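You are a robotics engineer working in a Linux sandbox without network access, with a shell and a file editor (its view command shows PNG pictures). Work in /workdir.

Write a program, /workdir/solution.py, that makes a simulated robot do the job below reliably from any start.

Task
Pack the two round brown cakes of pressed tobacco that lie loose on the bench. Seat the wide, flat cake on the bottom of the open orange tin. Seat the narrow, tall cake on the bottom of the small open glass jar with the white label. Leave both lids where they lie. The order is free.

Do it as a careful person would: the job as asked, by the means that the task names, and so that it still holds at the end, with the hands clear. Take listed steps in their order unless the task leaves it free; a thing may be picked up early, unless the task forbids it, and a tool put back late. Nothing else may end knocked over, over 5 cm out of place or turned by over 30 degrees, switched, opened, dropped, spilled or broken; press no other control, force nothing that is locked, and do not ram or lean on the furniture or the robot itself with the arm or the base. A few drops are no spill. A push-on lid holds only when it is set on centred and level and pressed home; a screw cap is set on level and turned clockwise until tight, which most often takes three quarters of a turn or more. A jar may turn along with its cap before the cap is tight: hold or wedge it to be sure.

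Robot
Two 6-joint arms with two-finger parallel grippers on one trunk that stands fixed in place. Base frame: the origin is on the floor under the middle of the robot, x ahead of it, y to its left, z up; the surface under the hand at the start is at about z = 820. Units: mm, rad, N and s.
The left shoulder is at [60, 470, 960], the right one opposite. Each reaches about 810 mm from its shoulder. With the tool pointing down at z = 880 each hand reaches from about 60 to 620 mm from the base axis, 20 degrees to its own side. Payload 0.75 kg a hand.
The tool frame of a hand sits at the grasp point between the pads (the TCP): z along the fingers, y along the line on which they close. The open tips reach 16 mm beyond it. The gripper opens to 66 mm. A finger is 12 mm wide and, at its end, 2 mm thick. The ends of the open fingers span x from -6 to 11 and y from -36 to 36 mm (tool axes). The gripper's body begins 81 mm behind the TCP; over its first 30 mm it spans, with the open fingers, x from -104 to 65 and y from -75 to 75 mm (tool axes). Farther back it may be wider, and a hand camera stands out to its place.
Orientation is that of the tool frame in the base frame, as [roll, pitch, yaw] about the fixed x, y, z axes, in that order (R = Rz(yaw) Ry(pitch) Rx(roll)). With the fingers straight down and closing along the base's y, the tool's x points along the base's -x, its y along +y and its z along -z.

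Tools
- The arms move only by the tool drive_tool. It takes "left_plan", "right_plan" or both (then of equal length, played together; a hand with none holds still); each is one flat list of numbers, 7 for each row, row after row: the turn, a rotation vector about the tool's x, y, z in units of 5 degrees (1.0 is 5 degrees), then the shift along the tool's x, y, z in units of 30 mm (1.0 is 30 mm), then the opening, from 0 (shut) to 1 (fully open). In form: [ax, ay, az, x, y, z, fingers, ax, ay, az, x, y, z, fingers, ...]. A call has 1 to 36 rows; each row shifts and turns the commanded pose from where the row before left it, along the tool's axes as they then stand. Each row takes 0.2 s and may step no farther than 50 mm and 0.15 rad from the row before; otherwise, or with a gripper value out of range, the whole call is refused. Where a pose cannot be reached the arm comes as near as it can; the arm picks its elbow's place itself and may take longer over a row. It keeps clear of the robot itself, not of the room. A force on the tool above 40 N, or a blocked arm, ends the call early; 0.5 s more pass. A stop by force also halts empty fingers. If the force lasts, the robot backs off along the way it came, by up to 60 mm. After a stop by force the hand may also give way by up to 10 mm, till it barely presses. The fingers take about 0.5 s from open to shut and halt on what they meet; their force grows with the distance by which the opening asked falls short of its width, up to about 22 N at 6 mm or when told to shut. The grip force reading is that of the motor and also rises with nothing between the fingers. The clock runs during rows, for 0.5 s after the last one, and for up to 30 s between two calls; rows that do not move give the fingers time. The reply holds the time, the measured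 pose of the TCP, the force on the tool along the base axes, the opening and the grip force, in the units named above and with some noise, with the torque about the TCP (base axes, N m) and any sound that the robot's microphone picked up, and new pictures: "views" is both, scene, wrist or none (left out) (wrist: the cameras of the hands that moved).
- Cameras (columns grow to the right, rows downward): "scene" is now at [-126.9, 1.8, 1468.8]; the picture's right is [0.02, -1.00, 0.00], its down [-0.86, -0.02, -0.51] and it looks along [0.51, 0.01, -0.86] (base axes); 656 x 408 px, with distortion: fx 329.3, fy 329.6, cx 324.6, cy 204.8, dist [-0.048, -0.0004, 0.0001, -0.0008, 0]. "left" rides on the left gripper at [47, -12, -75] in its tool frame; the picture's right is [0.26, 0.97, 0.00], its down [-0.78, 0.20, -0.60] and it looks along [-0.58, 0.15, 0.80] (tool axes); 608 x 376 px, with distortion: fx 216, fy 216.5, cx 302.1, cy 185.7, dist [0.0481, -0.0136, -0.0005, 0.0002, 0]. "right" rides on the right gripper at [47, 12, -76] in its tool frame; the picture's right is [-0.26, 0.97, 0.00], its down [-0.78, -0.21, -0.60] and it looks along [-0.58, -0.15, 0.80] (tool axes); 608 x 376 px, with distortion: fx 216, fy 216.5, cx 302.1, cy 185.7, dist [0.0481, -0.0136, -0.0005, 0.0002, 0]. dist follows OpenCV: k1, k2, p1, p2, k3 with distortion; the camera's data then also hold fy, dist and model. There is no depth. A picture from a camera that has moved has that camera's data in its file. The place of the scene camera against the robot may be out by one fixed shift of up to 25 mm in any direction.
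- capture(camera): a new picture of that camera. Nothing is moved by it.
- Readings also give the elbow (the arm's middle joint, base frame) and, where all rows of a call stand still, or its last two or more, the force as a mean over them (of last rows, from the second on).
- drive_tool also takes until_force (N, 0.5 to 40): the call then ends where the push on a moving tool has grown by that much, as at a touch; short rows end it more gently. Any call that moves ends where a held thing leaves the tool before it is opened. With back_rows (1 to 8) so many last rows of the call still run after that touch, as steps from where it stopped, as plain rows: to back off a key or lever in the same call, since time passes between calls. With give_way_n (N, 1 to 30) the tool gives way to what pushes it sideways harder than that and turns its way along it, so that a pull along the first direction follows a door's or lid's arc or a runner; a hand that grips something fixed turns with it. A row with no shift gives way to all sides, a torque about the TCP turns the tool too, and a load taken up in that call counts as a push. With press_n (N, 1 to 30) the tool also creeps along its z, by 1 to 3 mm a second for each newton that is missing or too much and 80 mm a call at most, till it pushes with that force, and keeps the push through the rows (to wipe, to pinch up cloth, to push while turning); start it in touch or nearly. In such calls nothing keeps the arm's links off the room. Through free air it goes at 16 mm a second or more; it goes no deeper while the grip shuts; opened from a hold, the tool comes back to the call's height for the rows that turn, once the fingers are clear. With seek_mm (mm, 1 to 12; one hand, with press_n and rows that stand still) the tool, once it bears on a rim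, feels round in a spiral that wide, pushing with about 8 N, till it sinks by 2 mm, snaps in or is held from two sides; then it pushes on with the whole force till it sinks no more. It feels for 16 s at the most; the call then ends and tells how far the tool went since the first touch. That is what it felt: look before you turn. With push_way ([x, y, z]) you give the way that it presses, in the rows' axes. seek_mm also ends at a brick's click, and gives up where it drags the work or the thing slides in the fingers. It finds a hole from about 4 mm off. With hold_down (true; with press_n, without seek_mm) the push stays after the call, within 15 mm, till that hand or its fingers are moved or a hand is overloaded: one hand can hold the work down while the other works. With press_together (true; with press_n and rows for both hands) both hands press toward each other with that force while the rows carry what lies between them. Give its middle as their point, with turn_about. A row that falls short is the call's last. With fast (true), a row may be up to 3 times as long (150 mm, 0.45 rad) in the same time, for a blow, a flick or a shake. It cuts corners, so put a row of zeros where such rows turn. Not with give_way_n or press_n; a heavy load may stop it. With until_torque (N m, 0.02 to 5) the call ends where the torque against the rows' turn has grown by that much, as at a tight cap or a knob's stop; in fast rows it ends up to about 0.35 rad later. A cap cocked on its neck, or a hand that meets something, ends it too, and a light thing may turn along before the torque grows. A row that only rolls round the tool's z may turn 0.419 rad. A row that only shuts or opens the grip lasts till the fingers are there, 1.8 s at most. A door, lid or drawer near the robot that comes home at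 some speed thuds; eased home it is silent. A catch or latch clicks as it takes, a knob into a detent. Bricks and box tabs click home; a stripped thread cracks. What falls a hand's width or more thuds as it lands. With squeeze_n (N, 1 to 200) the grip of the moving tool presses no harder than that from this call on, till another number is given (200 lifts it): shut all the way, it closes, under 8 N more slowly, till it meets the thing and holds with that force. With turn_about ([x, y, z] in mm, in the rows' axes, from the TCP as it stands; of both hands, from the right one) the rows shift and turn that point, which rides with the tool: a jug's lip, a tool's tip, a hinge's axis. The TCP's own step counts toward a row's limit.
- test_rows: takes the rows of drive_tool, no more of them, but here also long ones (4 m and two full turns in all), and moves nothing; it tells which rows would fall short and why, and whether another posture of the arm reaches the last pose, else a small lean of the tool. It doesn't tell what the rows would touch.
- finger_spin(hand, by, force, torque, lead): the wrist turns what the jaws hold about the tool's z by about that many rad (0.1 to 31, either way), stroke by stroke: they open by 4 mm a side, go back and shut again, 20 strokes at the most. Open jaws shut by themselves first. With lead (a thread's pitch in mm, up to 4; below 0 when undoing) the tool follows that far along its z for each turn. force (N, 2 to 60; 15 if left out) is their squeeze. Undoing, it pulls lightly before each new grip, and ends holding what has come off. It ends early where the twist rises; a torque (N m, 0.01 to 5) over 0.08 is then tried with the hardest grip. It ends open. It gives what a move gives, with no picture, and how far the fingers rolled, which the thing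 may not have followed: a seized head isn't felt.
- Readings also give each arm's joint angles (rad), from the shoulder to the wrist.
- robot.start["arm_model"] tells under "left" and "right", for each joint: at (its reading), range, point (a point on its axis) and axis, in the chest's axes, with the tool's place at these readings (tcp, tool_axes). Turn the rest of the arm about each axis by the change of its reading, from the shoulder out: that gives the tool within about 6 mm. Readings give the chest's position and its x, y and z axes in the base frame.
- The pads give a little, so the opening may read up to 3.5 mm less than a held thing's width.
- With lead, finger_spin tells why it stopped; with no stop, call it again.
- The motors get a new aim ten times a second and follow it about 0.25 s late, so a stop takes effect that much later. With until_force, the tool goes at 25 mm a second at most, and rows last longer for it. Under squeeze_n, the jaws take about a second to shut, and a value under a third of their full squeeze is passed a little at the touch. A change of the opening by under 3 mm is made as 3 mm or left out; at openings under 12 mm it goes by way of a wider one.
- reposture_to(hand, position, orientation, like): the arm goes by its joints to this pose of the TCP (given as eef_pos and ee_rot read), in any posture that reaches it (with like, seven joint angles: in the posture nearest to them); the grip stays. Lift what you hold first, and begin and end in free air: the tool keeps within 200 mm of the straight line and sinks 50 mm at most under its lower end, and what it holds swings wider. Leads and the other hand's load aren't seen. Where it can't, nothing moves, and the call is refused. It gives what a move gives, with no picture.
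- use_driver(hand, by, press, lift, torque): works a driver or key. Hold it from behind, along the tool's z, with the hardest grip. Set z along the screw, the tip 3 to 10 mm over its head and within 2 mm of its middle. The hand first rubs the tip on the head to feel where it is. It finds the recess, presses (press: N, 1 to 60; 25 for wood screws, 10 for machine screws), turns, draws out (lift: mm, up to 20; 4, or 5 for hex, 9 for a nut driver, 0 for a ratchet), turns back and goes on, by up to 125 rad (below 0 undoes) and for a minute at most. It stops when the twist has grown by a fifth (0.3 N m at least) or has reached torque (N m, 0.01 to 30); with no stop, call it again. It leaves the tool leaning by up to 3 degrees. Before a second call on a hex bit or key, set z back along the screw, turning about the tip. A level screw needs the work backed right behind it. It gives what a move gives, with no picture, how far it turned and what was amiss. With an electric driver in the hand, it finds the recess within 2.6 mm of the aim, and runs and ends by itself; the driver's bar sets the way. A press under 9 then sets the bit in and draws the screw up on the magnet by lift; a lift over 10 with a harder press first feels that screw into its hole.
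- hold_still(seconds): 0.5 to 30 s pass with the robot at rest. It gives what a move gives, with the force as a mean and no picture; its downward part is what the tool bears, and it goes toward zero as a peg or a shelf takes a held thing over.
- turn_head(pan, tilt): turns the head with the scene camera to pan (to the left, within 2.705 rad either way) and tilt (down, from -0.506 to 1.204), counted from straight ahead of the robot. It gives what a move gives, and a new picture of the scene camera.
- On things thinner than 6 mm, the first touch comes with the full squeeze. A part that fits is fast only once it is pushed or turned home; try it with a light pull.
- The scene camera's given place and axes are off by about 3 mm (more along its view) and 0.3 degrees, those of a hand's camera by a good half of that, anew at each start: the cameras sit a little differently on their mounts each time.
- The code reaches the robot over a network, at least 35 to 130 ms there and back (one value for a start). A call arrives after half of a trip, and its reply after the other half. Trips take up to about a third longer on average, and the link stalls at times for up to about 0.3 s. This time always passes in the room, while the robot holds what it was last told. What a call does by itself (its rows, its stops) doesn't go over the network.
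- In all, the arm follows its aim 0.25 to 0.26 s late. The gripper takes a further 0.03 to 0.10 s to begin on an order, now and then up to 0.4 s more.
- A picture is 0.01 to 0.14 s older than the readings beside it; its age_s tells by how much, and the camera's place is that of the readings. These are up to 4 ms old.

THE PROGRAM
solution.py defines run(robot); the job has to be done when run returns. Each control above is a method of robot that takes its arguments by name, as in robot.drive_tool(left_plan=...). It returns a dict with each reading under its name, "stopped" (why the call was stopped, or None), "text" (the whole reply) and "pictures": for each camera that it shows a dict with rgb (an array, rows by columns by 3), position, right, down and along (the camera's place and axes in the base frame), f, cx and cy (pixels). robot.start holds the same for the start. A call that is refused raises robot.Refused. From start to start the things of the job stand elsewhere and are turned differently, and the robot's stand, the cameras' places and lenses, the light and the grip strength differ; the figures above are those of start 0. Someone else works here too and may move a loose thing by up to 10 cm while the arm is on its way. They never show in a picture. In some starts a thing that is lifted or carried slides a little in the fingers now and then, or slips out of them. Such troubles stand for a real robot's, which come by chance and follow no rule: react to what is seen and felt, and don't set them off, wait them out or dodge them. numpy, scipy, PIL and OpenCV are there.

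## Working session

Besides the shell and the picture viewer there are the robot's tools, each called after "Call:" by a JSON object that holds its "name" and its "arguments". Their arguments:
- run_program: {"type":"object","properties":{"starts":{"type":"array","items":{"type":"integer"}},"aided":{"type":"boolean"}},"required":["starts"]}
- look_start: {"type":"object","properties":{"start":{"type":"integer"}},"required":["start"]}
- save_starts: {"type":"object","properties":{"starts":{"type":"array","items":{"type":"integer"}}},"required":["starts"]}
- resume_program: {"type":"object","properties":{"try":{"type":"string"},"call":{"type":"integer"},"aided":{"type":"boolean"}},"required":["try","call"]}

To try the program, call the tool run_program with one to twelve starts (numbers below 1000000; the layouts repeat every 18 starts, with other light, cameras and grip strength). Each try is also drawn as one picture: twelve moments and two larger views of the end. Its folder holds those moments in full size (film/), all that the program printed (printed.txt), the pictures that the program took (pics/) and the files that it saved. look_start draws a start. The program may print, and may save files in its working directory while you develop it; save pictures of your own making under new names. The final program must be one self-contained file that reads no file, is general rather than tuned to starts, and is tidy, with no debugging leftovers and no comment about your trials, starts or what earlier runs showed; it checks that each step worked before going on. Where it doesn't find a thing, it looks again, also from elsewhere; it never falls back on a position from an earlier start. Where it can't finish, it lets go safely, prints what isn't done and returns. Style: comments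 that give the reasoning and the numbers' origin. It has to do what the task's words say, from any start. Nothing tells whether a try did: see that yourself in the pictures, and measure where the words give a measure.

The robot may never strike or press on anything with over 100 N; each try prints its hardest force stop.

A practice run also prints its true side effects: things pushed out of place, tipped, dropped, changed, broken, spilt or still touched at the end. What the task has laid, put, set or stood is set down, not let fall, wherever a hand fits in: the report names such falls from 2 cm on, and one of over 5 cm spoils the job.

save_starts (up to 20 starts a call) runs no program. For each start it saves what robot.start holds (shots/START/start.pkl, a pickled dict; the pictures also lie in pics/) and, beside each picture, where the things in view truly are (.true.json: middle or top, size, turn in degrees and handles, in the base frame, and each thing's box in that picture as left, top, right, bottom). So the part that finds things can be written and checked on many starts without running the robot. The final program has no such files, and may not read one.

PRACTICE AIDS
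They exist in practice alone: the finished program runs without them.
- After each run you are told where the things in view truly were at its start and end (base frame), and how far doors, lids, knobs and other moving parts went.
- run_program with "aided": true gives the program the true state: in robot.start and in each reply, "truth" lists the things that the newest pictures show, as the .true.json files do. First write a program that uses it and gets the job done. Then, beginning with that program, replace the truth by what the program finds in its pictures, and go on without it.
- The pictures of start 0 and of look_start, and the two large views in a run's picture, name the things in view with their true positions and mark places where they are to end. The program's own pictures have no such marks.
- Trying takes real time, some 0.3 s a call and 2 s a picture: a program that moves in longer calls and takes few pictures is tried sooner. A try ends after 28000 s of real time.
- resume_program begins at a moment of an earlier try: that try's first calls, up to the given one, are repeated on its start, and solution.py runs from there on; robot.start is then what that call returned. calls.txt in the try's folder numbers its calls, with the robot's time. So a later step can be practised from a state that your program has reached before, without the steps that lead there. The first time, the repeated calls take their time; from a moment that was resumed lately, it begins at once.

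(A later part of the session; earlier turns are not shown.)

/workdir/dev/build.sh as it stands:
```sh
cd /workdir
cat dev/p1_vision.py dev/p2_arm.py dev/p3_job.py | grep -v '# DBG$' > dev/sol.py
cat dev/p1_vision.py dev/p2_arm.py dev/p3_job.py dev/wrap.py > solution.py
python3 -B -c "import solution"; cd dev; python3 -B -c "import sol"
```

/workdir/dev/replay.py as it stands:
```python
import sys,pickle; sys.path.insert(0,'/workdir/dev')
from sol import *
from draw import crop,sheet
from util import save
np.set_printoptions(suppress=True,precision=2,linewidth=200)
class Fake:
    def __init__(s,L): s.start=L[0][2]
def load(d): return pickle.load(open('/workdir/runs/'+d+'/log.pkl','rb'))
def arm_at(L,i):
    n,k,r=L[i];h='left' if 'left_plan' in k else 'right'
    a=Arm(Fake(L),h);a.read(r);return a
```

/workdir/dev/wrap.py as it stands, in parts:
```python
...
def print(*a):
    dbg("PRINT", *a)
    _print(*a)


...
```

Call:
{"name": "run_program", "arguments": {"starts": [112,113,114,115], "aided": true}}

```text
start 112: the program ran to its end; ended at 153 s after 83 calls; force stops 0; side effects: cake on the floor; picture: runs/016_start112/film.png
truly, at the start (base frame, mm): pressed tobacco cake middle [420.0, -277.0, 832.0], turned 9.0 degrees; pressed tobacco cake middle [305.0, 120.0, 842.0], turned 143.0 degrees; jar top [397.0, 138.0, 824.0], turned -167.0 degrees; sample jar middle [397.0, 138.0, 864.0], turned -167.0 degrees; tobacco tin middle [406.0, -38.0, 861.0], turned -50.0 degrees; cigarette middle [570.0, 111.0, 828.0], turned -89.0 degrees; cigarette middle [593.0, 111.0, 828.0], turned -88.0 degrees; second flip-top pack lid middle [610.0, 231.0, 915.0], turned to -0.0 degrees (shut 0.0, open 130.0); cigarette tray middle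 [605.0, 111.0, 829.0], turned -90.0 degrees; cigarette middle [616.0, 111.0, 828.0], turned -91.0 degrees; flip-top pack middle [610.0, 231.0, 860.0], turned -98.0 degrees; pouch drawer middle [467.0, 167.0, 702.0], slid to 0.0 (shut 0.0, open 348.0); lid middle [470.0, 361.0, 827.0], turned -90.0 degrees; torn cigarette middle [639.0, 111.0, 828.0], turned -87.0 degrees; tobacco pouch middle [604.0, -100.0, 826.0]; flip-top pack middle [600.0, 311.0, 860.0], turned -85.0 degrees
truly, at the end (base frame, mm): pressed tobacco cake middle [408.0, -41.0, 836.0], turned 61.0 degrees; jar top [397.0, 138.0, 824.0], turned -167.0 degrees; sample jar middle [397.0, 138.0, 864.0], turned -167.0 degrees; lid middle [470.0, 361.0, 827.0], turned -90.0 degrees; tobacco tin middle [406.0, -38.0, 861.0], turned -50.0 degrees; second flip-top pack lid middle [610.0, 231.0, 915.0], turned to -0.0 degrees (shut 0.0, open 130.0); flip-top pack lid middle [630.0, 314.0, 904.0], turned to 115.0 degrees (shut 0.0, open 130.0); lid middle [600.0, -280.0, 827.0], turned -90.0 degrees; flip-top pack middle [600.0, 311.0, 860.0], turned -85.0 degrees; flip-top pack middle [610.0, 231.0, 860.0], turned -98.0 degrees; stationery drawer middle [467.0, -298.0, 702.0], slid to 0.0 (shut 0.0, open 348.0); cigarette pack middle [605.0, 411.0, 831.0], turned -87.0 degrees; cigarette middle [570.0, 111.0, 828.0], turned -89.0 degrees; bench scale tare button middle [594.0, -525.0, 839.0], slid to -0.0 (shut 0.0, open 2.0); tobacco pouch middle [604.0, -100.0, 826.0]; cigarette middle [593.0, 111.0, 828.0], turned -88.0 degrees
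truly, parts that move: second flip-top pack lid turns from 0 (shut) to 130 (open) degrees: -0 at the start, -0 to -0 on the way, -0 at the end; pouch drawer slides from 0 (shut) to 348 (open) mm: 0 at the start, 0 to 0 on the way, 0 at the end; flip-top pack lid turns from 0 (shut) to 130 (open) degrees: 115 at the start, 115 to 115 on the way, 115 at the end; pouch sealer timer dial turns from 0 (shut) to 120 (open) degrees: 0 at the start, 0 to 0 on the way, 0 at the end; stationery drawer slides from 0 (shut) to 348 (open) mm: 0 at the start, 0 to 0 on the way, 0 at the end; bench scale tare button slides from 0 (shut) to 2 (open) mm: -0 at the start, -0 to -0 on the way, -0 at the end; date coder power switch turns from 0 (shut) to 90 (open) degrees: 0 at the start, 0 to 0 on the way, 0 at the end; film wrapper power switch turns from 0 (shut) to 90 (open) degrees: 0 at the start, 0 to 0 on the way, 0 at the end
test: tipped out
test: tipped out
the tall cake is not to be seen
the tall cake is not to be seen
Not done: the tall cake is not seated in the jar.

start 113: the program ran to its end; ended at 267 s after 162 calls; force stops 0; side effects: none; picture: runs/016_start113/film.png
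truly, at the start (base frame, mm): pressed tobacco cake middle [373.0, -298.0, 832.0], turned 68.0 degrees; tin open top [381.0, -122.0, 824.0], turned -127.0 degrees; pressed tobacco cake middle [257.0, 140.0, 842.0], turned -5.0 degrees; jar top [359.0, 226.0, 824.0], turned 164.0 degrees; tobacco tin middle [381.0, -122.0, 861.0], turned -127.0 degrees; sample jar middle [359.0, 226.0, 864.0], turned 164.0 degrees; second flip-top pack lid middle [521.0, 200.0, 915.0], turned to -0.0 degrees (shut 0.0, open 130.0); cigarette middle [481.0, 80.0, 828.0], turned -89.0 degrees; cigarette middle [504.0, 80.0, 828.0], turned -88.0 degrees; cigarette tray middle [516.0, 80.0, 829.0], turned -90.0 degrees; flip-top pack middle [521.0, 200.0, 860.0], turned -98.0 degrees; cigarette middle [527.0, 80.0, 828.0], turned -91.0 degrees; tobacco pouch middle [554.0, -100.0, 826.0]; lid middle [550.0, -280.0, 827.0], turned -90.0 degrees; lid middle [381.0, 330.0, 827.0], turned -90.0 degrees; torn cigarette middle [550.0, 80.0, 828.0], turned -87.0 degrees
truly, at the end (base frame, mm): pressed tobacco cake middle [382.0, -123.0, 836.0], turned 87.0 degrees; tin open top [381.0, -122.0, 824.0], turned -127.0 degrees; pressed tobacco cake middle [358.0, 227.0, 846.0], turned 166.0 degrees; jar top [359.0, 226.0, 824.0], turned 164.0 degrees; sample jar middle [359.0, 226.0, 864.0], turned 164.0 degrees; lid middle [381.0, 330.0, 827.0], turned -90.0 degrees; second flip-top pack lid middle [521.0, 200.0, 915.0], turned to -0.0 degrees (shut 0.0, open 130.0); flip-top pack lid middle [541.0, 283.0, 904.0], turned to 115.0 degrees (shut 0.0, open 130.0); tobacco tin middle [381.0, -122.0, 861.0], turned -127.0 degrees; flip-top pack middle [511.0, 280.0, 860.0], turned -85.0 degrees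; flip-top pack middle [521.0, 200.0, 860.0], turned -98.0 degrees; cigarette pack middle [516.0, 380.0, 831.0], turned -87.0 degrees; lid middle [550.0, -280.0, 827.0], turned -90.0 degrees; cigarette pack middle [516.0, 465.0, 831.0], turned -94.0 degrees; cigarette middle [481.0, 80.0, 828.0], turned -89.0 degrees; cigarette middle [504.0, 80.0, 828.0], turned -88.0 degrees
truly, parts that move: second flip-top pack lid turns from 0 (shut) to 130 (open) degrees: -0 at the start, -0 to -0 on the way, -0 at the end; flip-top pack lid turns from 0 (shut) to 130 (open) degrees: 115 at the start, 115 to 115 on the way, 115 at the end; stationery drawer slides from 0 (shut) to 348 (open) mm: 0 at the start, 0 to 0 on the way, 0 at the end; pouch sealer timer dial turns from 0 (shut) to 120 (open) degrees: 0 at the start, 0 to 0 on the way, 0 at the end; bench scale tare button slides from 0 (shut) to 2 (open) mm: -0 at the start, -0 to -0 on the way, -0 at the end; pouch drawer slides from 0 (shut) to 348 (open) mm: 0 at the start, 0 to 0 on the way, 0 at the end
the right arm was stopped: stopped in row 8 (right hand): the held thing left the tool; the commanded pose is now the measured one
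the right arm was stopped: stopped in row 5 (right hand): the held thing left the tool; the commanded pose is now the measured one
test: tipped out
the right arm was stopped: stopped in row 6 (right hand): the held thing left the tool; the commanded pose is now the measured one
the right arm was stopped: stopped in row 7 (right hand): the held thing left the tool; the commanded pose is now the measured one
the left arm was stopped: stopped in row 7 (left hand): the held thing left the tool; the commanded pose is now the measured one
test: tipped out
the left arm was stopped: stopped in row 6 (left hand): the held thing left the tool; the commanded pose is now the measured one
the left arm was stopped: stopped in row 7 (left hand): the held thing left the tool; the commanded pose is now the measured one
Both cakes are seated.

start 114: the program ran to its end; ended at 545 s after 279 calls; force stops 0; side effects: cake was dropped, not set down; picture: runs/016_start114/film.png
truly, at the start (base frame, mm): pressed tobacco cake middle [482.0, -304.0, 832.0], turned 11.0 degrees; pressed tobacco cake middle [299.0, 306.0, 842.0], turned 130.0 degrees; jar top [317.0, 38.0, 824.0], turned 135.0 degrees; sample jar middle [317.0, 38.0, 864.0], turned 135.0 degrees; tobacco tin middle [473.0, -167.0, 861.0], turned -126.0 degrees; cigarette middle [570.0, 68.0, 828.0], turned -89.0 degrees; second flip-top pack lid middle [610.0, 188.0, 915.0], turned to -0.0 degrees (shut 0.0, open 130.0); tobacco pouch middle [604.0, -150.0, 826.0]; cigarette middle [593.0, 68.0, 828.0], turned -88.0 degrees; lid middle [470.0, 318.0, 827.0], turned -90.0 degrees; cigarette tray middle [605.0, 68.0, 829.0], turned -90.0 degrees; flip-top pack middle [610.0, 188.0, 860.0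], turned -98.0 degrees; lid middle [600.0, -330.0, 827.0], turned -90.0 degrees; cigarette middle [616.0, 68.0, 828.0], turned -91.0 degrees; pouch drawer middle [467.0, 117.0, 702.0], slid to 0.0 (shut 0.0, open 348.0); pouch sealer timer dial middle [668.0, -200.0, 845.0], turned to 0.0 degrees (shut 0.0, open 120.0)
truly, at the end (base frame, mm): pressed tobacco cake middle [527.0, -202.0, 849.0], turned 85.0 degrees; pressed tobacco cake middle [163.0, 94.0, 65.0], turned 2.0 degrees; jar top [317.0, 38.0, 824.0], turned 135.0 degrees; lid middle [470.0, 318.0, 827.0], turned -90.0 degrees; tobacco tin middle [472.0, -166.0, 861.0], turned -126.0 degrees; sample jar middle [317.0, 38.0, 864.0], turned 135.0 degrees; second flip-top pack lid middle [610.0, 188.0, 915.0], turned to -0.0 degrees (shut 0.0, open 130.0); flip-top pack lid middle [630.0, 271.0, 904.0], turned to 115.0 degrees (shut 0.0, open 130.0); flip-top pack middle [600.0, 268.0, 860.0], turned -85.0 degrees; lid middle [600.0, -330.0, 827.0], turned -90.0 degrees; cigarette pack middle [605.0, 368.0, 831.0], turned -87.0 degrees; flip-top pack middle [610.0, 188.0, 860.0], turned -98.0 degrees; cigarette pack middle [605.0, 453.0, 831.0], turned -94.0 degrees; stationery drawer middle [467.0, -348.0, 702.0], slid to 0.0 (shut 0.0, open 348.0); tobacco pouch middle [604.0, -150.0, 826.0]; cigarette middle [570.0, 68.0, 828.0], turned -89.0 degrees
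truly, parts that move: second flip-top pack lid turns from 0 (shut) to 130 (open) degrees: -0 at the start, -0 to -0 on the way, -0 at the end; pouch drawer slides from 0 (shut) to 348 (open) mm: 0 at the start, 0 to 0 on the way, 0 at the end; pouch sealer timer dial turns from 0 (shut) to 120 (open) degrees: 0 at the start, 0 to 0 on the way, 0 at the end; stationery drawer slides from 0 (shut) to 348 (open) mm: 0 at the start, 0 to 0 on the way, 0 at the end; flip-top pack lid turns from 0 (shut) to 130 (open) degrees: 115 at the start, 115 to 115 on the way, 115 at the end; bench scale tare button slides from 0 (shut) to 2 (open) mm: -0 at the start, -0 to -0 on the way, -0 at the end; pouch sealer arm turns from 0 (shut) to 48 (open) degrees: -0 at the start, -0 to -0 on the way, -0 at the end; date coder power switch turns from 0 (shut) to 90 (open) degrees: 0 at the start, 0 to 0 on the way, 0 at the end
test: tipped out
the flat cake is not where the head saw it
the flat cake is no longer where it was
the flat cake is no longer where it was
the flat cake is no longer where it was
the flat cake is no longer where it was
the flat cake is no longer where it was
the flat cake is no longer where it was
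test: tipped out
the tall cake is not to be seen
the flat cake is not where the head saw it
the flat cake is no longer where it was
the flat cake is no longer where it was
the flat cake is no longer where it was
the flat cake is no longer where it was
the flat cake is no longer where it was
the flat cake is no longer where it was
the flat cake is no longer where it was
the tall cake is not to be seen
Not done: the flat cake is not seated in the tin.
Not done: the tall cake is not seated in the jar.

start 115: the program ran to its end; ended at 197 s after 112 calls; force stops 0; side effects: none; picture: runs/016_start115/film.png
truly, at the start (base frame, mm): pressed tobacco cake middle [301.0, -355.0, 832.0], turned 48.0 degrees; tin open top [440.0, -207.0, 824.0], turned -105.0 degrees; pressed tobacco cake middle [346.0, 99.0, 842.0], turned -118.0 degrees; jar top [265.0, -27.0, 824.0], turned 61.0 degrees; sample jar middle [265.0, -27.0, 864.0], turned 61.0 degrees; tobacco tin middle [440.0, -207.0, 861.0], turned -105.0 degrees; cigarette middle [442.0, 30.0, 828.0], turned -89.0 degrees; second flip-top pack lid middle [482.0, 150.0, 915.0], turned to -0.0 degrees (shut 0.0, open 130.0); lid middle [550.0, -330.0, 827.0], turned -90.0 degrees; cigarette middle [465.0, 30.0, 828.0], turned -88.0 degrees; cigarette tray middle [477.0, 30.0, 829.0], turned -90.0 degrees; cigarette middle [488.0, 30.0, 828.0], turned -91.0 degrees; flip-top pack middle [482.0, 150.0, 860.0], turned -98.0 degrees; torn cigarette middle [511.0, 30.0, 828.0], turned -87.0 degrees; tobacco pouch middle [554.0, -150.0, 826.0]; pouch sealer timer dial middle [618.0, -200.0, 845.0], turned to 0.0 degrees (shut 0.0, open 120.0)
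truly, at the end (base frame, mm): pressed tobacco cake middle [439.0, -219.0, 836.0], turned -162.0 degrees; tin open top [438.0, -208.0, 824.0], turned -104.0 degrees; pressed tobacco cake middle [266.0, -28.0, 846.0], turned 118.0 degrees; jar top [265.0, -27.0, 824.0], turned 61.0 degrees; lid middle [342.0, 280.0, 827.0], turned -90.0 degrees; tobacco tin middle [438.0, -208.0, 861.0], turned -104.0 degrees; flip-top pack lid middle [502.0, 233.0, 904.0], turned to 115.0 degrees (shut 0.0, open 130.0); flip-top pack middle [472.0, 230.0, 860.0], turned -85.0 degrees; cigarette pack middle [477.0, 330.0, 831.0], turned -87.0 degrees; second flip-top pack lid middle [482.0, 150.0, 915.0], turned to -0.0 degrees (shut 0.0, open 130.0); cigarette pack middle [477.0, 415.0, 831.0], turned -94.0 degrees; flip-top pack middle [482.0, 150.0, 860.0], turned -98.0 degrees; cigarette pack middle [477.0, 500.0, 831.0], turned -93.0 degrees; lid middle [550.0, -330.0, 827.0], turned -90.0 degrees; sample jar middle [265.0, -27.0, 864.0], turned 61.0 degrees; tobacco pouch middle [554.0, -150.0, 826.0]
truly, parts that move: second flip-top pack lid turns from 0 (shut) to 130 (open) degrees: -0 at the start, -0 to -0 on the way, -0 at the end; pouch sealer timer dial turns from 0 (shut) to 120 (open) degrees: 0 at the start, 0 to 0 on the way, 0 at the end; flip-top pack lid turns from 0 (shut) to 130 (open) degrees: 115 at the start, 115 to 115 on the way, 115 at the end; stationery drawer slides from 0 (shut) to 348 (open) mm: 0 at the start, 0 to 0 on the way, 0 at the end; bench scale tare button slides from 0 (shut) to 2 (open) mm: -0 at the start, -0 to -0 on the way, -0 at the end; pouch drawer slides from 0 (shut) to 348 (open) mm: 0 at the start, 0 to 0 on the way, 0 at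 the end
test: tipped out
test: tipped out
Both cakes are seated.
```

```bash
cd /workdir; cat dev/t15.py; python3 - <<'EOF'
import pickle
L=pickle.load(open('runs/016_start113/log.pkl','rb'))
for i,(n,k,r) in enumerate(L):
    if 'squeeze_n' in k:
        h='left' if 'left_plan' in k else 'right'
        r2=L[i+1][2];k2=L[i+1][1]
        print(i,h,r['time_s'],r[h+'_grip_width'],r[h+'_gripper_force'],'->',len(k2.get(h+'_plan',[]))//7,r2['time_s'],r2[h+'_grip_width'],r2[h+'_gripper_force'],r2[h+'_eef_pos'][2],r2['stopped'] and r2['stopped'][:20])
print(L[9][2]['text'])
EOF
```

```text
from replay import *
L=load(sys.argv[1]);a,b=map(int,sys.argv[2].split('-'))
for i in range(a,b+1):
    n,k,r=L[i]
    if n!='drive_tool': continue
    h='left' if 'left_plan' in k else 'right'
    T={(round(t["size"][0]), round(t["size"][2])): t for t in r.get("truth", []) if "centre" in t and "size" in t}
    print(i,r['time_s'],r[h+'_eef_pos'],r[h+'_wrist_force'],r[h+'_grip_width'],[(T[k]['centre'],T[k]['tilt']) for k in ([(38,45),(66,88)] if h=='left' else [(60,24),(92,83)]) if k in T],[l for l in r['text'].split('\n') if not l.startswith(('left','right','chest','head','time'))])
11 right 18.1 57.5 8.3 -> 8 21.4 41.4 0.0 961.3 stopped in row 8 (ri
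24 right 39.1 57.5 8.0 -> 8 41.5 35.9 0.1 921.3 stopped in row 5 (ri
37 right 60.0 57.5 6.4 -> 8 62.2 57.5 6.6 961.0 None
49 right 81.0 58.2 3.5 -> 8 83.5 39.1 0.1 942.0 stopped in row 6 (ri
62 right 100.8 57.5 5.3 -> 8 103.8 31.1 0.0 958.7 stopped in row 7 (ri
75 right 121.8 57.5 7.9 -> 8 124.1 57.5 8.2 964.1 None
95 left 155.4 37.0 6.5 -> 8 158.1 16.6 0.0 969.3 stopped in row 7 (le
108 left 177.8 36.8 6.9 -> 8 180.0 36.8 7.5 979.5 None
122 left 203.6 37.0 6.9 -> 8 206.2 13.6 0.1 956.0 stopped in row 6 (le
135 left 225.4 37.0 6.8 -> 8 228.0 14.5 0.0 967.7 stopped in row 7 (le
148 left 247.1 37.0 6.5 -> 8 249.4 37.0 6.9 979.3 None
time_s: 14.8
left_eef_pos: [300.4, 299.2, 1098.8]
left_ee_rot: [-3.134, -0.007, 2.531]
left_wrist_force: [6.6, -4.6, 2.7]
left_torque: [-0.03, -0.02, 0.02]
left_grip_width: 66.0
left_gripper_force: 0.0
left_joint angles: [0.613, -0.202, 0.0, 1.665, 0.007, 1.686, 0.003]
left_elbow: [58.0, 471.0, 1265.9]
right_eef_pos: [372.6, -296.4, 862.8]
right_ee_rot: [3.133, 0.078, -2.637]
right_wrist_force: [3.7, 2.5, 6.8]
right_torque: [-0.09, 0.29, -0.03]
right_grip_width: 66.0
right_gripper_force: 0.1
right_joint angles: [0.503, 0.157, 0.0, 2.079, 0.01, 0.829, -0.009]
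right_elbow: [153.3, -419.0, 1247.1]
right joints allow a turn about the tool's z of: [2.967, -2.967]
chest position: [0.1, 0.0, 959.9]
chest axes: [[1.0, 0.0, 0.0], [0.0, 1.0, 0.0], [0.0, 0.0, 1.0]]
head pan, tilt: [-0.002, 0.899]
```

```bash
cd /workdir; grep -n -v "held\|mouth" runs/016_start114/notes.txt | sed -n 12,75p | cut -c1-200
```

```text
15: 17 survey {'tin': [490.0, -149.0, 904.0], 'jar': [332.0, 57.0, 896.0], 'tall cake': [314.0, 328.0, 844.0]}
16: 18 survey {'tin': [490.0, -149.0, 904.0], 'jar': [332.0, 57.0, 896.0], 'tall cake': [314.0, 328.0, 844.0]}
17: 19 survey {'tin': [490.0, -149.0, 904.0], 'jar': [332.0, 57.0, 896.0], 'tall cake': [314.0, 328.0, 844.0]}
18: 20 survey {'tin': [490.0, -149.0, 904.0], 'jar': [332.0, 57.0, 896.0], 'tall cake': [314.0, 328.0, 844.0]}
19: 21 survey {'tin': [490.0, -149.0, 904.0], 'jar': [332.0, 57.0, 896.0], 'tall cake': [314.0, 328.0, 844.0]}
20: 22 survey {'tin': [490.0, -149.0, 904.0], 'jar': [332.0, 57.0, 896.0], 'tall cake': [314.0, 328.0, 844.0]}
21: 23 survey {'tin': [490.0, -149.0, 904.0], 'jar': [332.0, 57.0, 896.0], 'tall cake': [314.0, 328.0, 844.0]}
22: 24 survey {'tin': [490.0, -149.0, 904.0], 'jar': [332.0, 57.0, 896.0], 'tall cake': [314.0, 328.0, 844.0]}
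23: 26 survey {'tin': [490.0, -149.0, 904.0], 'jar': [332.0, 57.0, 896.0], 'tall cake': [314.0, 328.0, 844.0]}
24: 27 survey {'tin': [490.0, -149.0, 904.0], 'jar': [332.0, 57.0, 896.0], 'tall cake': [314.0, 328.0, 844.0], 'flat cake': [534.0, -216.0, 850.0]}
25: 28 hover [(0.61, 'flat cake', array([13.22, 34.74,  2.46]), array([ 0.99, -0.11, -0.07]))]
26: 28 PRINT the flat cake is not where the head saw it
27: 30 survey {'tin': [490.0, -149.0, 904.0], 'jar': [332.0, 57.0, 896.0], 'tall cake': [314.0, 328.0, 844.0]}
28: 31 survey {'tin': [490.0, -149.0, 904.0], 'jar': [332.0, 57.0, 896.0], 'tall cake': [314.0, 328.0, 844.0]}
29: 32 survey {'tin': [490.0, -149.0, 904.0], 'jar': [332.0, 57.0, 896.0], 'tall cake': [314.0, 328.0, 844.0]}
30: 33 survey {'tin': [490.0, -149.0, 904.0], 'jar': [332.0, 57.0, 896.0], 'tall cake': [314.0, 328.0, 844.0]}
31: 34 survey {'tin': [490.0, -149.0, 904.0], 'jar': [332.0, 57.0, 896.0], 'tall cake': [314.0, 328.0, 844.0]}
32: 35 survey {'tin': [490.0, -149.0, 904.0], 'jar': [332.0, 57.0, 896.0], 'tall cake': [314.0, 328.0, 844.0]}
33: 36 survey {'tin': [490.0, -149.0, 904.0], 'jar': [332.0, 57.0, 896.0], 'tall cake': [314.0, 328.0, 844.0]}
34: 37 survey {'tin': [490.0, -149.0, 904.0], 'jar': [332.0, 57.0, 896.0], 'tall cake': [314.0, 328.0, 844.0]}
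35: 39 survey {'tin': [490.0, -149.0, 904.0], 'jar': [332.0, 57.0, 896.0], 'tall cake': [314.0, 328.0, 844.0]}
36: 40 survey {'tin': [490.0, -149.0, 904.0], 'jar': [332.0, 57.0, 896.0], 'tall cake': [314.0, 328.0, 844.0], 'flat cake': [534.0, -216.0, 850.0]}
37: 41 hover [(0.6, 'flat cake', array([13.92, 34.82,  2.11]), array([ 0.99, -0.12, -0.07]))]
38: 41 grasp [(-14, np.float64(40.00000000000001), np.float64(-36.62228712540657))]
39: 42 lost Sighting(centre=array([ 465.56, -174.07,  897.85]), axis=array([ 0.99, -0.08, -0.12]), quality=np.float64(0.21311475409836064), seen=np.float64(0.6354166666666666))
40: 42 PRINT the flat cake is no longer where it was
41: 45 survey {'tin': [490.0, -149.0, 904.0], 'jar': [332.0, 57.0, 896.0], 'tall cake': [314.0, 327.0, 844.0]}
42: 46 survey {'tin': [490.0, -149.0, 904.0], 'jar': [332.0, 57.0, 896.0], 'tall cake': [314.0, 327.0, 844.0]}
43: 47 survey {'tin': [490.0, -149.0, 904.0], 'jar': [332.0, 57.0, 896.0], 'tall cake': [314.0, 327.0, 844.0]}
44: 48 survey {'tin': [490.0, -149.0, 904.0], 'jar': [332.0, 57.0, 896.0], 'tall cake': [314.0, 327.0, 844.0]}
45: 49 survey {'tin': [490.0, -149.0, 904.0], 'jar': [332.0, 57.0, 896.0], 'tall cake': [314.0, 327.0, 844.0]}
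46: 50 survey {'tin': [490.0, -149.0, 904.0], 'jar': [332.0, 57.0, 896.0], 'tall cake': [314.0, 327.0, 844.0]}
47: 51 survey {'tin': [490.0, -149.0, 904.0], 'jar': [332.0, 57.0, 896.0], 'tall cake': [314.0, 327.0, 844.0]}
48: 52 survey {'tin': [490.0, -149.0, 904.0], 'jar': [332.0, 57.0, 896.0], 'tall cake': [314.0, 327.0, 844.0]}
49: 54 survey {'tin': [490.0, -149.0, 904.0], 'jar': [332.0, 57.0, 896.0], 'tall cake': [314.0, 327.0, 844.0]}
50: 55 survey {'tin': [490.0, -149.0, 904.0], 'jar': [332.0, 57.0, 896.0], 'tall cake': [314.0, 327.0, 844.0], 'flat cake': [534.0, -216.0, 850.0]}
51: 56 hover [(0.64, 'flat cake', array([14.12, 34.17,  2.39]), array([ 0.99, -0.12, -0.07]))]
52: 56 grasp [(-13, np.float64(40.00000000000001), np.float64(-36.22294068205884))]
53: 57 lost Sighting(centre=array([ 478.3 , -179.88,  887.64]), axis=array([ 0.99, -0.08, -0.12]), quality=np.float64(0.1511627906976744), seen=np.float64(0.8958333333333334))
54: 57 PRINT the flat cake is no longer where it was
55: 60 survey {'tin': [490.0, -149.0, 904.0], 'jar': [332.0, 57.0, 896.0], 'tall cake': [314.0, 328.0, 844.0]}
56: 61 survey {'tin': [490.0, -149.0, 904.0], 'jar': [332.0, 57.0, 896.0], 'tall cake': [314.0, 328.0, 844.0]}
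57: 62 survey {'tin': [490.0, -149.0, 904.0], 'jar': [332.0, 57.0, 896.0], 'tall cake': [314.0, 328.0, 844.0]}
58: 63 survey {'tin': [490.0, -149.0, 904.0], 'jar': [332.0, 57.0, 896.0], 'tall cake': [314.0, 328.0, 844.0]}
59: 64 survey {'tin': [490.0, -149.0, 904.0], 'jar': [332.0, 57.0, 896.0], 'tall cake': [314.0, 328.0, 844.0]}
60: 65 survey {'tin': [490.0, -149.0, 904.0], 'jar': [332.0, 57.0, 896.0], 'tall cake': [314.0, 328.0, 844.0]}
61: 66 survey {'tin': [490.0, -149.0, 904.0], 'jar': [332.0, 57.0, 896.0], 'tall cake': [314.0, 328.0, 844.0]}
62: 67 survey {'tin': [490.0, -149.0, 904.0], 'jar': [332.0, 57.0, 896.0], 'tall cake': [314.0, 328.0, 844.0]}
63: 69 survey {'tin': [490.0, -149.0, 904.0], 'jar': [332.0, 57.0, 896.0], 'tall cake': [314.0, 328.0, 844.0]}
64: 70 survey {'tin': [490.0, -149.0, 904.0], 'jar': [332.0, 57.0, 896.0], 'tall cake': [314.0, 328.0, 844.0], 'flat cake': [534.0, -216.0, 850.0]}
65: 71 hover [(0.64, 'flat cake', array([13.14, 34.35,  2.15]), array([ 0.99, -0.12, -0.07]))]
66: 71 grasp [(-13, np.float64(40.00000000000001), np.float64(-36.192377170000235))]
67: 72 lost Sighting(centre=array([ 474.22, -178.91,  891.6 ]), axis=array([ 0.99, -0.07, -0.11]), quality=np.float64(0.18072289156626506), seen=np.float64(0.8645833333333334))
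68: 72 PRINT the flat cake is no longer where it was
69: 75 survey {'tin': [490.0, -149.0, 904.0], 'jar': [332.0, 57.0, 896.0], 'tall cake': [314.0, 327.0, 844.0]}
70: 76 survey {'tin': [490.0, -149.0, 904.0], 'jar': [332.0, 57.0, 896.0], 'tall cake': [314.0, 327.0, 844.0]}
71: 77 survey {'tin': [490.0, -149.0, 904.0], 'jar': [332.0, 57.0, 896.0], 'tall cake': [314.0, 327.0, 844.0]}
72: 78 survey {'tin': [490.0, -149.0, 904.0], 'jar': [332.0, 57.0, 896.0], 'tall cake': [314.0, 327.0, 844.0]}
73: 79 survey {'tin': [490.0, -149.0, 904.0], 'jar': [332.0, 57.0, 896.0], 'tall cake': [314.0, 327.0, 844.0]}
74: 80 survey {'tin': [490.0, -149.0, 904.0], 'jar': [332.0, 57.0, 896.0], 'tall cake': [314.0, 327.0, 844.0]}
75: 81 survey {'tin': [490.0, -149.0, 904.0], 'jar': [332.0, 57.0, 896.0], 'tall cake': [314.0, 327.0, 844.0]}
76: 82 survey {'tin': [490.0, -149.0, 904.0], 'jar': [332.0, 57.0, 896.0], 'tall cake': [314.0, 327.0, 844.0]}
77: 84 survey {'tin': [490.0, -149.0, 904.0], 'jar': [332.0, 57.0, 896.0], 'tall cake': [314.0, 327.0, 844.0]}
78: 85 survey {'tin': [490.0, -149.0, 904.0], 'jar': [332.0, 57.0, 896.0], 'tall cake': [314.0, 327.0, 844.0], 'flat cake': [534.0, -217.0, 850.0]}
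```

```bash
cd /workdir; sh dev/build.sh; echo "SQUEEZE = 18.0" >> solution.py; tail -2 solution.py
```

```text
        open("notes.txt", "w").write("\n".join(_notes) + "\n")
SQUEEZE = 18.0
```

Call:
{"name": "run_program", "arguments": {"starts": [113], "aided": true}}

```text
start 113: the program ran to its end; ended at 74 s after 48 calls; force stops 0; side effects: none; picture: runs/017_start113/film.png
truly, at the start (base frame, mm): pressed tobacco cake middle [373.0, -298.0, 832.0], turned 68.0 degrees; tin open top [381.0, -122.0, 824.0], turned -127.0 degrees; pressed tobacco cake middle [257.0, 140.0, 842.0], turned -5.0 degrees; jar top [359.0, 226.0, 824.0], turned 164.0 degrees; tobacco tin middle [381.0, -122.0, 861.0], turned -127.0 degrees; sample jar middle [359.0, 226.0, 864.0], turned 164.0 degrees; second flip-top pack lid middle [521.0, 200.0, 915.0], turned to -0.0 degrees (shut 0.0, open 130.0); cigarette middle [481.0, 80.0, 828.0], turned -89.0 degrees; cigarette middle [504.0, 80.0, 828.0], turned -88.0 degrees; cigarette tray middle [516.0, 80.0, 829.0], turned -90.0 degrees; flip-top pack middle [521.0, 200.0, 860.0], turned -98.0 degrees; cigarette middle [527.0, 80.0, 828.0], turned -91.0 degrees; tobacco pouch middle [554.0, -100.0, 826.0]; lid middle [550.0, -280.0, 827.0], turned -90.0 degrees; lid middle [381.0, 330.0, 827.0], turned -90.0 degrees; torn cigarette middle [550.0, 80.0, 828.0], turned -87.0 degrees
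truly, at the end (base frame, mm): pressed tobacco cake middle [381.0, -120.0, 836.0], turned 86.0 degrees; tin open top [381.0, -122.0, 824.0], turned -126.0 degrees; pressed tobacco cake middle [359.0, 226.0, 846.0], turned 17.0 degrees; jar top [359.0, 226.0, 824.0], turned 164.0 degrees; sample jar middle [359.0, 226.0, 864.0], turned 164.0 degrees; lid middle [381.0, 330.0, 827.0], turned -90.0 degrees; second flip-top pack lid middle [521.0, 200.0, 915.0], turned to -0.0 degrees (shut 0.0, open 130.0); flip-top pack lid middle [541.0, 283.0, 904.0], turned to 115.0 degrees (shut 0.0, open 130.0); tobacco tin middle [381.0, -122.0, 861.0], turned -126.0 degrees; flip-top pack middle [511.0, 280.0, 860.0], turned -85.0 degrees; flip-top pack middle [521.0, 200.0, 860.0], turned -98.0 degrees; cigarette pack middle [516.0, 380.0, 831.0], turned -87.0 degrees; lid middle [550.0, -280.0, 827.0], turned -90.0 degrees; cigarette pack middle [516.0, 465.0, 831.0], turned -94.0 degrees; cigarette middle [481.0, 80.0, 828.0], turned -89.0 degrees; cigarette middle [504.0, 80.0, 828.0], turned -88.0 degrees
truly, parts that move: second flip-top pack lid turns from 0 (shut) to 130 (open) degrees: -0 at the start, -0 to -0 on the way, -0 at the end; flip-top pack lid turns from 0 (shut) to 130 (open) degrees: 115 at the start, 115 to 115 on the way, 115 at the end; stationery drawer slides from 0 (shut) to 348 (open) mm: 0 at the start, 0 to 0 on the way, 0 at the end; pouch sealer timer dial turns from 0 (shut) to 120 (open) degrees: 0 at the start, 0 to 0 on the way, 0 at the end; bench scale tare button slides from 0 (shut) to 2 (open) mm: -0 at the start, -0 to -0 on the way, -0 at the end; pouch drawer slides from 0 (shut) to 348 (open) mm: 0 at the start, 0 to 0 on the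 way, 0 at the end
Both cakes are seated.
```

```bash
cd /workdir; python3 - <<'EOF'
import pickle,glob
for d in sorted(glob.glob('runs/00[678]*')+glob.glob('runs/01[3467]*')):
    try: L=pickle.load(open(d+'/log.pkl','rb'))
    except Exception as e: continue
    out=[]
    for i,(n,k,r) in enumerate(L[:-1]):
        if 'squeeze_n' in k:
            h='left' if 'left_plan' in k else 'right'
            r2=L[i+1][2]
            s=r2.get('stopped')
            out.append(f"{'F' if r[h+'_grip_width']>50 else 'T'}{r[h+'_gripper_force']:.0f}"+('*SLIP' if s and 'left the tool' in s else ''))
    print(d[5:],' '.join(out))
EOF
```

```text
006_start0 F5 T4
006_start12 F7 T8
006_start16 F6 T5*SLIP T5*SLIP T7
006_start3 F6 T6
007_start1 F8 T7
007_start16 F6 T5
007_start2 F8 T6
007_start3 F6 T5
007_start4 F5 F6 T6
007_start6 F6 T6
008_start1 F6 T6
008_start10 F6 T6
008_start11 F8*SLIP F7 F7*SLIP F6 T8
008_start7 F7*SLIP F7 T5*SLIP T4
008_start8 F6 T4
008_start9 F8 T8
013_start103 F8 T6*SLIP T8
013_start104 F8 T6
013_start105 F4 T8
013_start106 F8 T5
013_start107 F7 T7*SLIP T6
013_start116 F7 T6
014_start108 F5*SLIP F6 T6*SLIP T6 T5*SLIP T5
014_start109 F8 T6 T5
014_start110 F5 T8*SLIP T4*SLIP T7 T4*SLIP T8 T4
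014_start111 F5 F6 T4*SLIP T5 T6
016_start112 F9 F6 T6
016_start113 F8*SLIP F8*SLIP F6 F4*SLIP F5*SLIP F8 T6*SLIP T7 T7*SLIP T7*SLIP T6
016_start114 F6 T6
016_start115 F8 F8 T8 T7 T7
017_start113 F16 T16
```

Call:
{"name": "run_program", "arguments": {"starts": [103,107,108,110], "aided": true}}

```text
start 103: the program ran to its end; ended at 111 s after 73 calls; force stops 0; side effects: none; picture: runs/018_start103/film.png
truly, at the start (base frame, mm): pressed tobacco cake middle [352.0, -190.0, 832.0], turned 134.0 degrees; pressed tobacco cake middle [268.0, 206.0, 842.0], turned 73.0 degrees; jar top [419.0, 140.0, 824.0], turned -170.0 degrees; tobacco tin middle [362.0, -20.0, 861.0], turned 162.0 degrees; sample jar middle [419.0, 140.0, 864.0], turned -170.0 degrees; second flip-top pack lid middle [560.0, 237.0, 915.0], turned to -0.0 degrees (shut 0.0, open 130.0); cigarette middle [520.0, 117.0, 828.0], turned -89.0 degrees; lid middle [420.0, 367.0, 827.0], turned -90.0 degrees; flip-top pack middle [560.0, 237.0, 860.0], turned -98.0 degrees; flip-top pack lid middle [580.0, 320.0, 904.0], turned to 115.0 degrees (shut 0.0, open 130.0); cigarette middle [543.0, 117.0, 828.0], turned -88.0 degrees; tobacco pouch middle [554.0, -100.0, 826.0]; flip-top pack middle [550.0, 317.0, 860.0], turned -85.0 degrees; cigarette tray middle [555.0, 117.0, 829.0], turned -90.0 degrees; cigarette middle [566.0, 117.0, 828.0], turned -91.0 degrees; torn cigarette middle [589.0, 117.0, 828.0], turned -87.0 degrees
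truly, at the end (base frame, mm): pressed tobacco cake middle [360.0, -22.0, 836.0], turned 149.0 degrees; pressed tobacco cake middle [420.0, 140.0, 846.0], turned 86.0 degrees; jar top [419.0, 140.0, 824.0], turned -169.0 degrees; lid middle [420.0, 367.0, 827.0], turned -90.0 degrees; sample jar middle [419.0, 140.0, 864.0], turned -169.0 degrees; second flip-top pack lid middle [560.0, 237.0, 915.0], turned to -0.0 degrees (shut 0.0, open 130.0); flip-top pack lid middle [580.0, 320.0, 904.0], turned to 115.0 degrees (shut 0.0, open 130.0); flip-top pack middle [550.0, 317.0, 860.0], turned -85.0 degrees; flip-top pack middle [560.0, 237.0, 860.0], turned -98.0 degrees; lid middle [550.0, -280.0, 827.0], turned -90.0 degrees; tobacco tin middle [362.0, -20.0, 861.0], turned 162.0 degrees; cigarette pack middle [555.0, 417.0, 831.0], turned -87.0 degrees; cigarette middle [520.0, 117.0, 828.0], turned -89.0 degrees; cigarette middle [543.0, 117.0, 828.0], turned -88.0 degrees; cigarette tray middle [555.0, 117.0, 829.0], turned -90.0 degrees; stationery drawer middle [417.0, -298.0, 702.0], slid to 0.0 (shut 0.0, open 348.0)
truly, parts that move: second flip-top pack lid turns from 0 (shut) to 130 (open) degrees: -0 at the start, -0 to -0 on the way, -0 at the end; flip-top pack lid turns from 0 (shut) to 130 (open) degrees: 115 at the start, 115 to 115 on the way, 115 at the end; pouch sealer timer dial turns from 0 (shut) to 120 (open) degrees: 0 at the start, 0 to 0 on the way, 0 at the end; stationery drawer slides from 0 (shut) to 348 (open) mm: 0 at the start, 0 to 0 on the way, 0 at the end; pouch drawer slides from 0 (shut) to 348 (open) mm: 0 at the start, 0 to 0 on the way, 0 at the end; film wrapper power switch turns from 0 (shut) to 90 (open) degrees: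 0 at the start, 0 to 0 on the way, 0 at the end
the right arm was stopped: stopped in row 8 (right hand): the held thing left the tool; the commanded pose is now the measured one
Both cakes are seated.

start 107: the program ran to its end; ended at 88 s after 52 calls; force stops 0; side effects: none; picture: runs/018_start107/film.png
truly, at the start (base frame, mm): pressed tobacco cake middle [274.0, -166.0, 832.0], turned -56.0 degrees; tin open top [374.0, -44.0, 824.0], turned 138.0 degrees; pressed tobacco cake middle [292.0, 162.0, 842.0], turned 14.0 degrees; jar top [338.0, 265.0, 824.0], turned 81.0 degrees; tobacco tin middle [374.0, -44.0, 861.0], turned 138.0 degrees; sample jar middle [338.0, 265.0, 864.0], turned 81.0 degrees; second flip-top pack lid middle [560.0, 241.0, 915.0], turned to -0.0 degrees (shut 0.0, open 130.0); cigarette middle [520.0, 121.0, 828.0], turned -89.0 degrees; lid middle [420.0, 371.0, 827.0], turned -90.0 degrees; flip-top pack middle [560.0, 241.0, 860.0], turned -98.0 degrees; cigarette middle [543.0, 121.0, 828.0], turned -88.0 degrees; flip-top pack lid middle [580.0, 324.0, 904.0], turned to 115.0 degrees (shut 0.0, open 130.0); cigarette tray middle [555.0, 121.0, 829.0], turned -90.0 degrees; flip-top pack middle [550.0, 321.0, 860.0], turned -85.0 degrees; cigarette middle [566.0, 121.0, 828.0], turned -91.0 degrees; tobacco pouch middle [554.0, -100.0, 826.0]
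truly, at the end (base frame, mm): pressed tobacco cake middle [373.0, -44.0, 836.0], turned -49.0 degrees; tin open top [375.0, -44.0, 824.0], turned 138.0 degrees; pressed tobacco cake middle [340.0, 269.0, 846.0], turned 40.0 degrees; jar top [338.0, 265.0, 824.0], turned 81.0 degrees; sample jar middle [338.0, 265.0, 864.0], turned 81.0 degrees; lid middle [420.0, 371.0, 827.0], turned -90.0 degrees; second flip-top pack lid middle [560.0, 241.0, 915.0], turned to -0.0 degrees (shut 0.0, open 130.0); flip-top pack lid middle [580.0, 324.0, 904.0], turned to 115.0 degrees (shut 0.0, open 130.0); flip-top pack middle [550.0, 321.0, 860.0], turned -85.0 degrees; flip-top pack middle [560.0, 241.0, 860.0], turned -98.0 degrees; tobacco tin middle [375.0, -44.0, 861.0], turned 138.0 degrees; lid middle [550.0, -280.0, 827.0], turned -90.0 degrees; cigarette pack middle [555.0, 421.0, 831.0], turned -87.0 degrees; cigarette middle [520.0, 121.0, 828.0], turned -89.0 degrees; cigarette middle [543.0, 121.0, 828.0], turned -88.0 degrees; cigarette tray middle [555.0, 121.0, 829.0], turned -90.0 degrees
truly, parts that move: second flip-top pack lid turns from 0 (shut) to 130 (open) degrees: -0 at the start, -0 to -0 on the way, -0 at the end; flip-top pack lid turns from 0 (shut) to 130 (open) degrees: 115 at the start, 115 to 115 on the way, 115 at the end; stationery drawer slides from 0 (shut) to 348 (open) mm: 0 at the start, 0 to 0 on the way, 0 at the end; pouch sealer timer dial turns from 0 (shut) to 120 (open) degrees: 0 at the start, 0 to 0 on the way, 0 at the end; pouch drawer slides from 0 (shut) to 348 (open) mm: 0 at the start, 0 to 0 on the way, 0 at the end
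the flat cake is no longer where it was
Both cakes are seated.

start 108: the program ran to its end; ended at 72 s after 45 calls; force stops 0; side effects: none; picture: runs/018_start108/film.png
truly, at the start (base frame, mm): pressed tobacco cake middle [345.0, -285.0, 832.0], turned 77.0 degrees; tin open top [386.0, -156.0, 824.0], turned 45.0 degrees; pressed tobacco cake middle [249.0, 201.0, 842.0], turned -89.0 degrees; jar top [366.0, 165.0, 824.0], turned 41.0 degrees; tobacco tin middle [386.0, -156.0, 861.0], turned 45.0 degrees; sample jar middle [366.0, 165.0, 864.0], turned 41.0 degrees; second flip-top pack lid middle [490.0, 200.0, 915.0], turned to -0.0 degrees (shut 0.0, open 130.0); cigarette middle [450.0, 80.0, 828.0], turned -89.0 degrees; flip-top pack middle [490.0, 200.0, 860.0], turned -98.0 degrees; cigarette middle [473.0, 80.0, 828.0], turned -88.0 degrees; cigarette tray middle [485.0, 80.0, 829.0], turned -90.0 degrees; flip-top pack lid middle [510.0, 283.0, 904.0], turned to 115.0 degrees (shut 0.0, open 130.0); cigarette middle [496.0, 80.0, 828.0], turned -91.0 degrees; flip-top pack middle [480.0, 280.0, 860.0], turned -85.0 degrees; torn cigarette middle [519.0, 80.0, 828.0], turned -87.0 degrees; lid middle [350.0, 330.0, 827.0], turned -90.0 degrees
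truly, at the end (base frame, mm): pressed tobacco cake middle [385.0, -157.0, 836.0], turned 88.0 degrees; pressed tobacco cake middle [371.0, 166.0, 846.0], turned -92.0 degrees; jar top [366.0, 165.0, 824.0], turned 41.0 degrees; lid middle [350.0, 330.0, 827.0], turned -90.0 degrees; second flip-top pack lid middle [490.0, 200.0, 915.0], turned to -0.0 degrees (shut 0.0, open 130.0); flip-top pack lid middle [510.0, 283.0, 904.0], turned to 115.0 degrees (shut 0.0, open 130.0); sample jar middle [366.0, 165.0, 864.0], turned 41.0 degrees; tobacco tin middle [385.0, -155.0, 861.0], turned 45.0 degrees; flip-top pack middle [480.0, 280.0, 860.0], turned -85.0 degrees; flip-top pack middle [490.0, 200.0, 860.0], turned -98.0 degrees; cigarette pack middle [485.0, 380.0, 831.0], turned -87.0 degrees; cigarette pack middle [485.0, 465.0, 831.0], turned -94.0 degrees; lid middle [550.0, -280.0, 827.0], turned -90.0 degrees; cigarette middle [450.0, 80.0, 828.0], turned -89.0 degrees; cigarette middle [473.0, 80.0, 828.0], turned -88.0 degrees; cigarette tray middle [485.0, 80.0, 829.0], turned -90.0 degrees
truly, parts that move: second flip-top pack lid turns from 0 (shut) to 130 (open) degrees: -0 at the start, -0 to -0 on the way, -0 at the end; flip-top pack lid turns from 0 (shut) to 130 (open) degrees: 115 at the start, 115 to 115 on the way, 115 at the end; stationery drawer slides from 0 (shut) to 348 (open) mm: 0 at the start, 0 to 0 on the way, 0 at the end; bench scale tare button slides from 0 (shut) to 2 (open) mm: -0 at the start, -0 to -0 on the way, -0 at the end; pouch sealer timer dial turns from 0 (shut) to 120 (open) degrees: 0 at the start, 0 to 0 on the way, 0 at the end; pouch drawer slides from 0 (shut) to 348 (open) mm: 0 at the start, 0 to 0 on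 the way, 0 at the end; film wrapper power switch turns from 0 (shut) to 90 (open) degrees: 0 at the start, 0 to 0 on the way, 0 at the end
Both cakes are seated.

start 110: the program ran to its end; ended at 135 s after 81 calls; force stops 0; side effects: none; picture: runs/018_start110/film.png
truly, at the start (base frame, mm): pressed tobacco cake middle [351.0, -346.0, 832.0], turned -55.0 degrees; tin open top [290.0, -110.0, 824.0], turned 57.0 degrees; pressed tobacco cake middle [258.0, 170.0, 842.0], turned 14.0 degrees; jar top [358.0, 20.0, 824.0], turned -156.0 degrees; sample jar middle [358.0, 20.0, 864.0], turned -156.0 degrees; second flip-top pack lid middle [512.0, 150.0, 915.0], turned to -0.0 degrees (shut 0.0, open 130.0); tobacco tin middle [290.0, -110.0, 861.0], turned 57.0 degrees; cigarette middle [472.0, 30.0, 828.0], turned -89.0 degrees; flip-top pack middle [512.0, 150.0, 860.0], turned -98.0 degrees; cigarette middle [495.0, 30.0, 828.0], turned -88.0 degrees; lid middle [372.0, 280.0, 827.0], turned -90.0 degrees; cigarette tray middle [507.0, 30.0, 829.0], turned -90.0 degrees; flip-top pack lid middle [532.0, 233.0, 904.0], turned to 115.0 degrees (shut 0.0, open 130.0); cigarette middle [518.0, 30.0, 828.0], turned -91.0 degrees; flip-top pack middle [502.0, 230.0, 860.0], turned -85.0 degrees; torn cigarette middle [541.0, 30.0, 828.0], turned -87.0 degrees
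truly, at the end (base frame, mm): pressed tobacco cake middle [289.0, -115.0, 836.0], turned -35.0 degrees; pressed tobacco cake middle [351.0, 13.0, 846.0], turned -43.0 degrees; jar top [358.0, 20.0, 824.0], turned -156.0 degrees; lid middle [372.0, 280.0, 827.0], turned -90.0 degrees; flip-top pack lid middle [532.0, 233.0, 904.0], turned to 115.0 degrees (shut 0.0, open 130.0); tobacco tin middle [290.0, -110.0, 861.0], turned 57.0 degrees; second flip-top pack lid middle [512.0, 150.0, 915.0], turned to -0.0 degrees (shut 0.0, open 130.0); flip-top pack middle [502.0, 230.0, 860.0], turned -85.0 degrees; cigarette pack middle [507.0, 330.0, 831.0], turned -87.0 degrees; flip-top pack middle [512.0, 150.0, 860.0], turned -98.0 degrees; cigarette pack middle [507.0, 415.0, 831.0], turned -94.0 degrees; lid middle [550.0, -330.0, 827.0], turned -90.0 degrees; sample jar middle [358.0, 20.0, 864.0], turned -156.0 degrees; cigarette pack middle [507.0, 500.0, 831.0], turned -93.0 degrees; tobacco pouch middle [554.0, -150.0, 826.0]; stationery drawer middle [417.0, -348.0, 702.0], slid to 0.0 (shut 0.0, open 348.0)
truly, parts that move: second flip-top pack lid turns from 0 (shut) to 130 (open) degrees: -0 at the start, -0 to -0 on the way, -0 at the end; flip-top pack lid turns from 0 (shut) to 130 (open) degrees: 115 at the start, 115 to 115 on the way, 115 at the end; stationery drawer slides from 0 (shut) to 348 (open) mm: 0 at the start, 0 to 0 on the way, 0 at the end; pouch sealer timer dial turns from 0 (shut) to 120 (open) degrees: 0 at the start, 0 to 0 on the way, 0 at the end; bench scale tare button slides from 0 (shut) to 2 (open) mm: -0 at the start, -0 to -0 on the way, -0 at the end; pouch drawer slides from 0 (shut) to 348 (open) mm: 0 at the start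, 0 to 0 on the way, 0 at the end
the flat cake is no longer where it was
the right arm was stopped: stopped in row 6 (right hand): the held thing left the tool; the commanded pose is now the measured one
the left arm was stopped: stopped in row 8 (left hand): the held thing left the tool; the commanded pose is now the measured one
Both cakes are seated.
```

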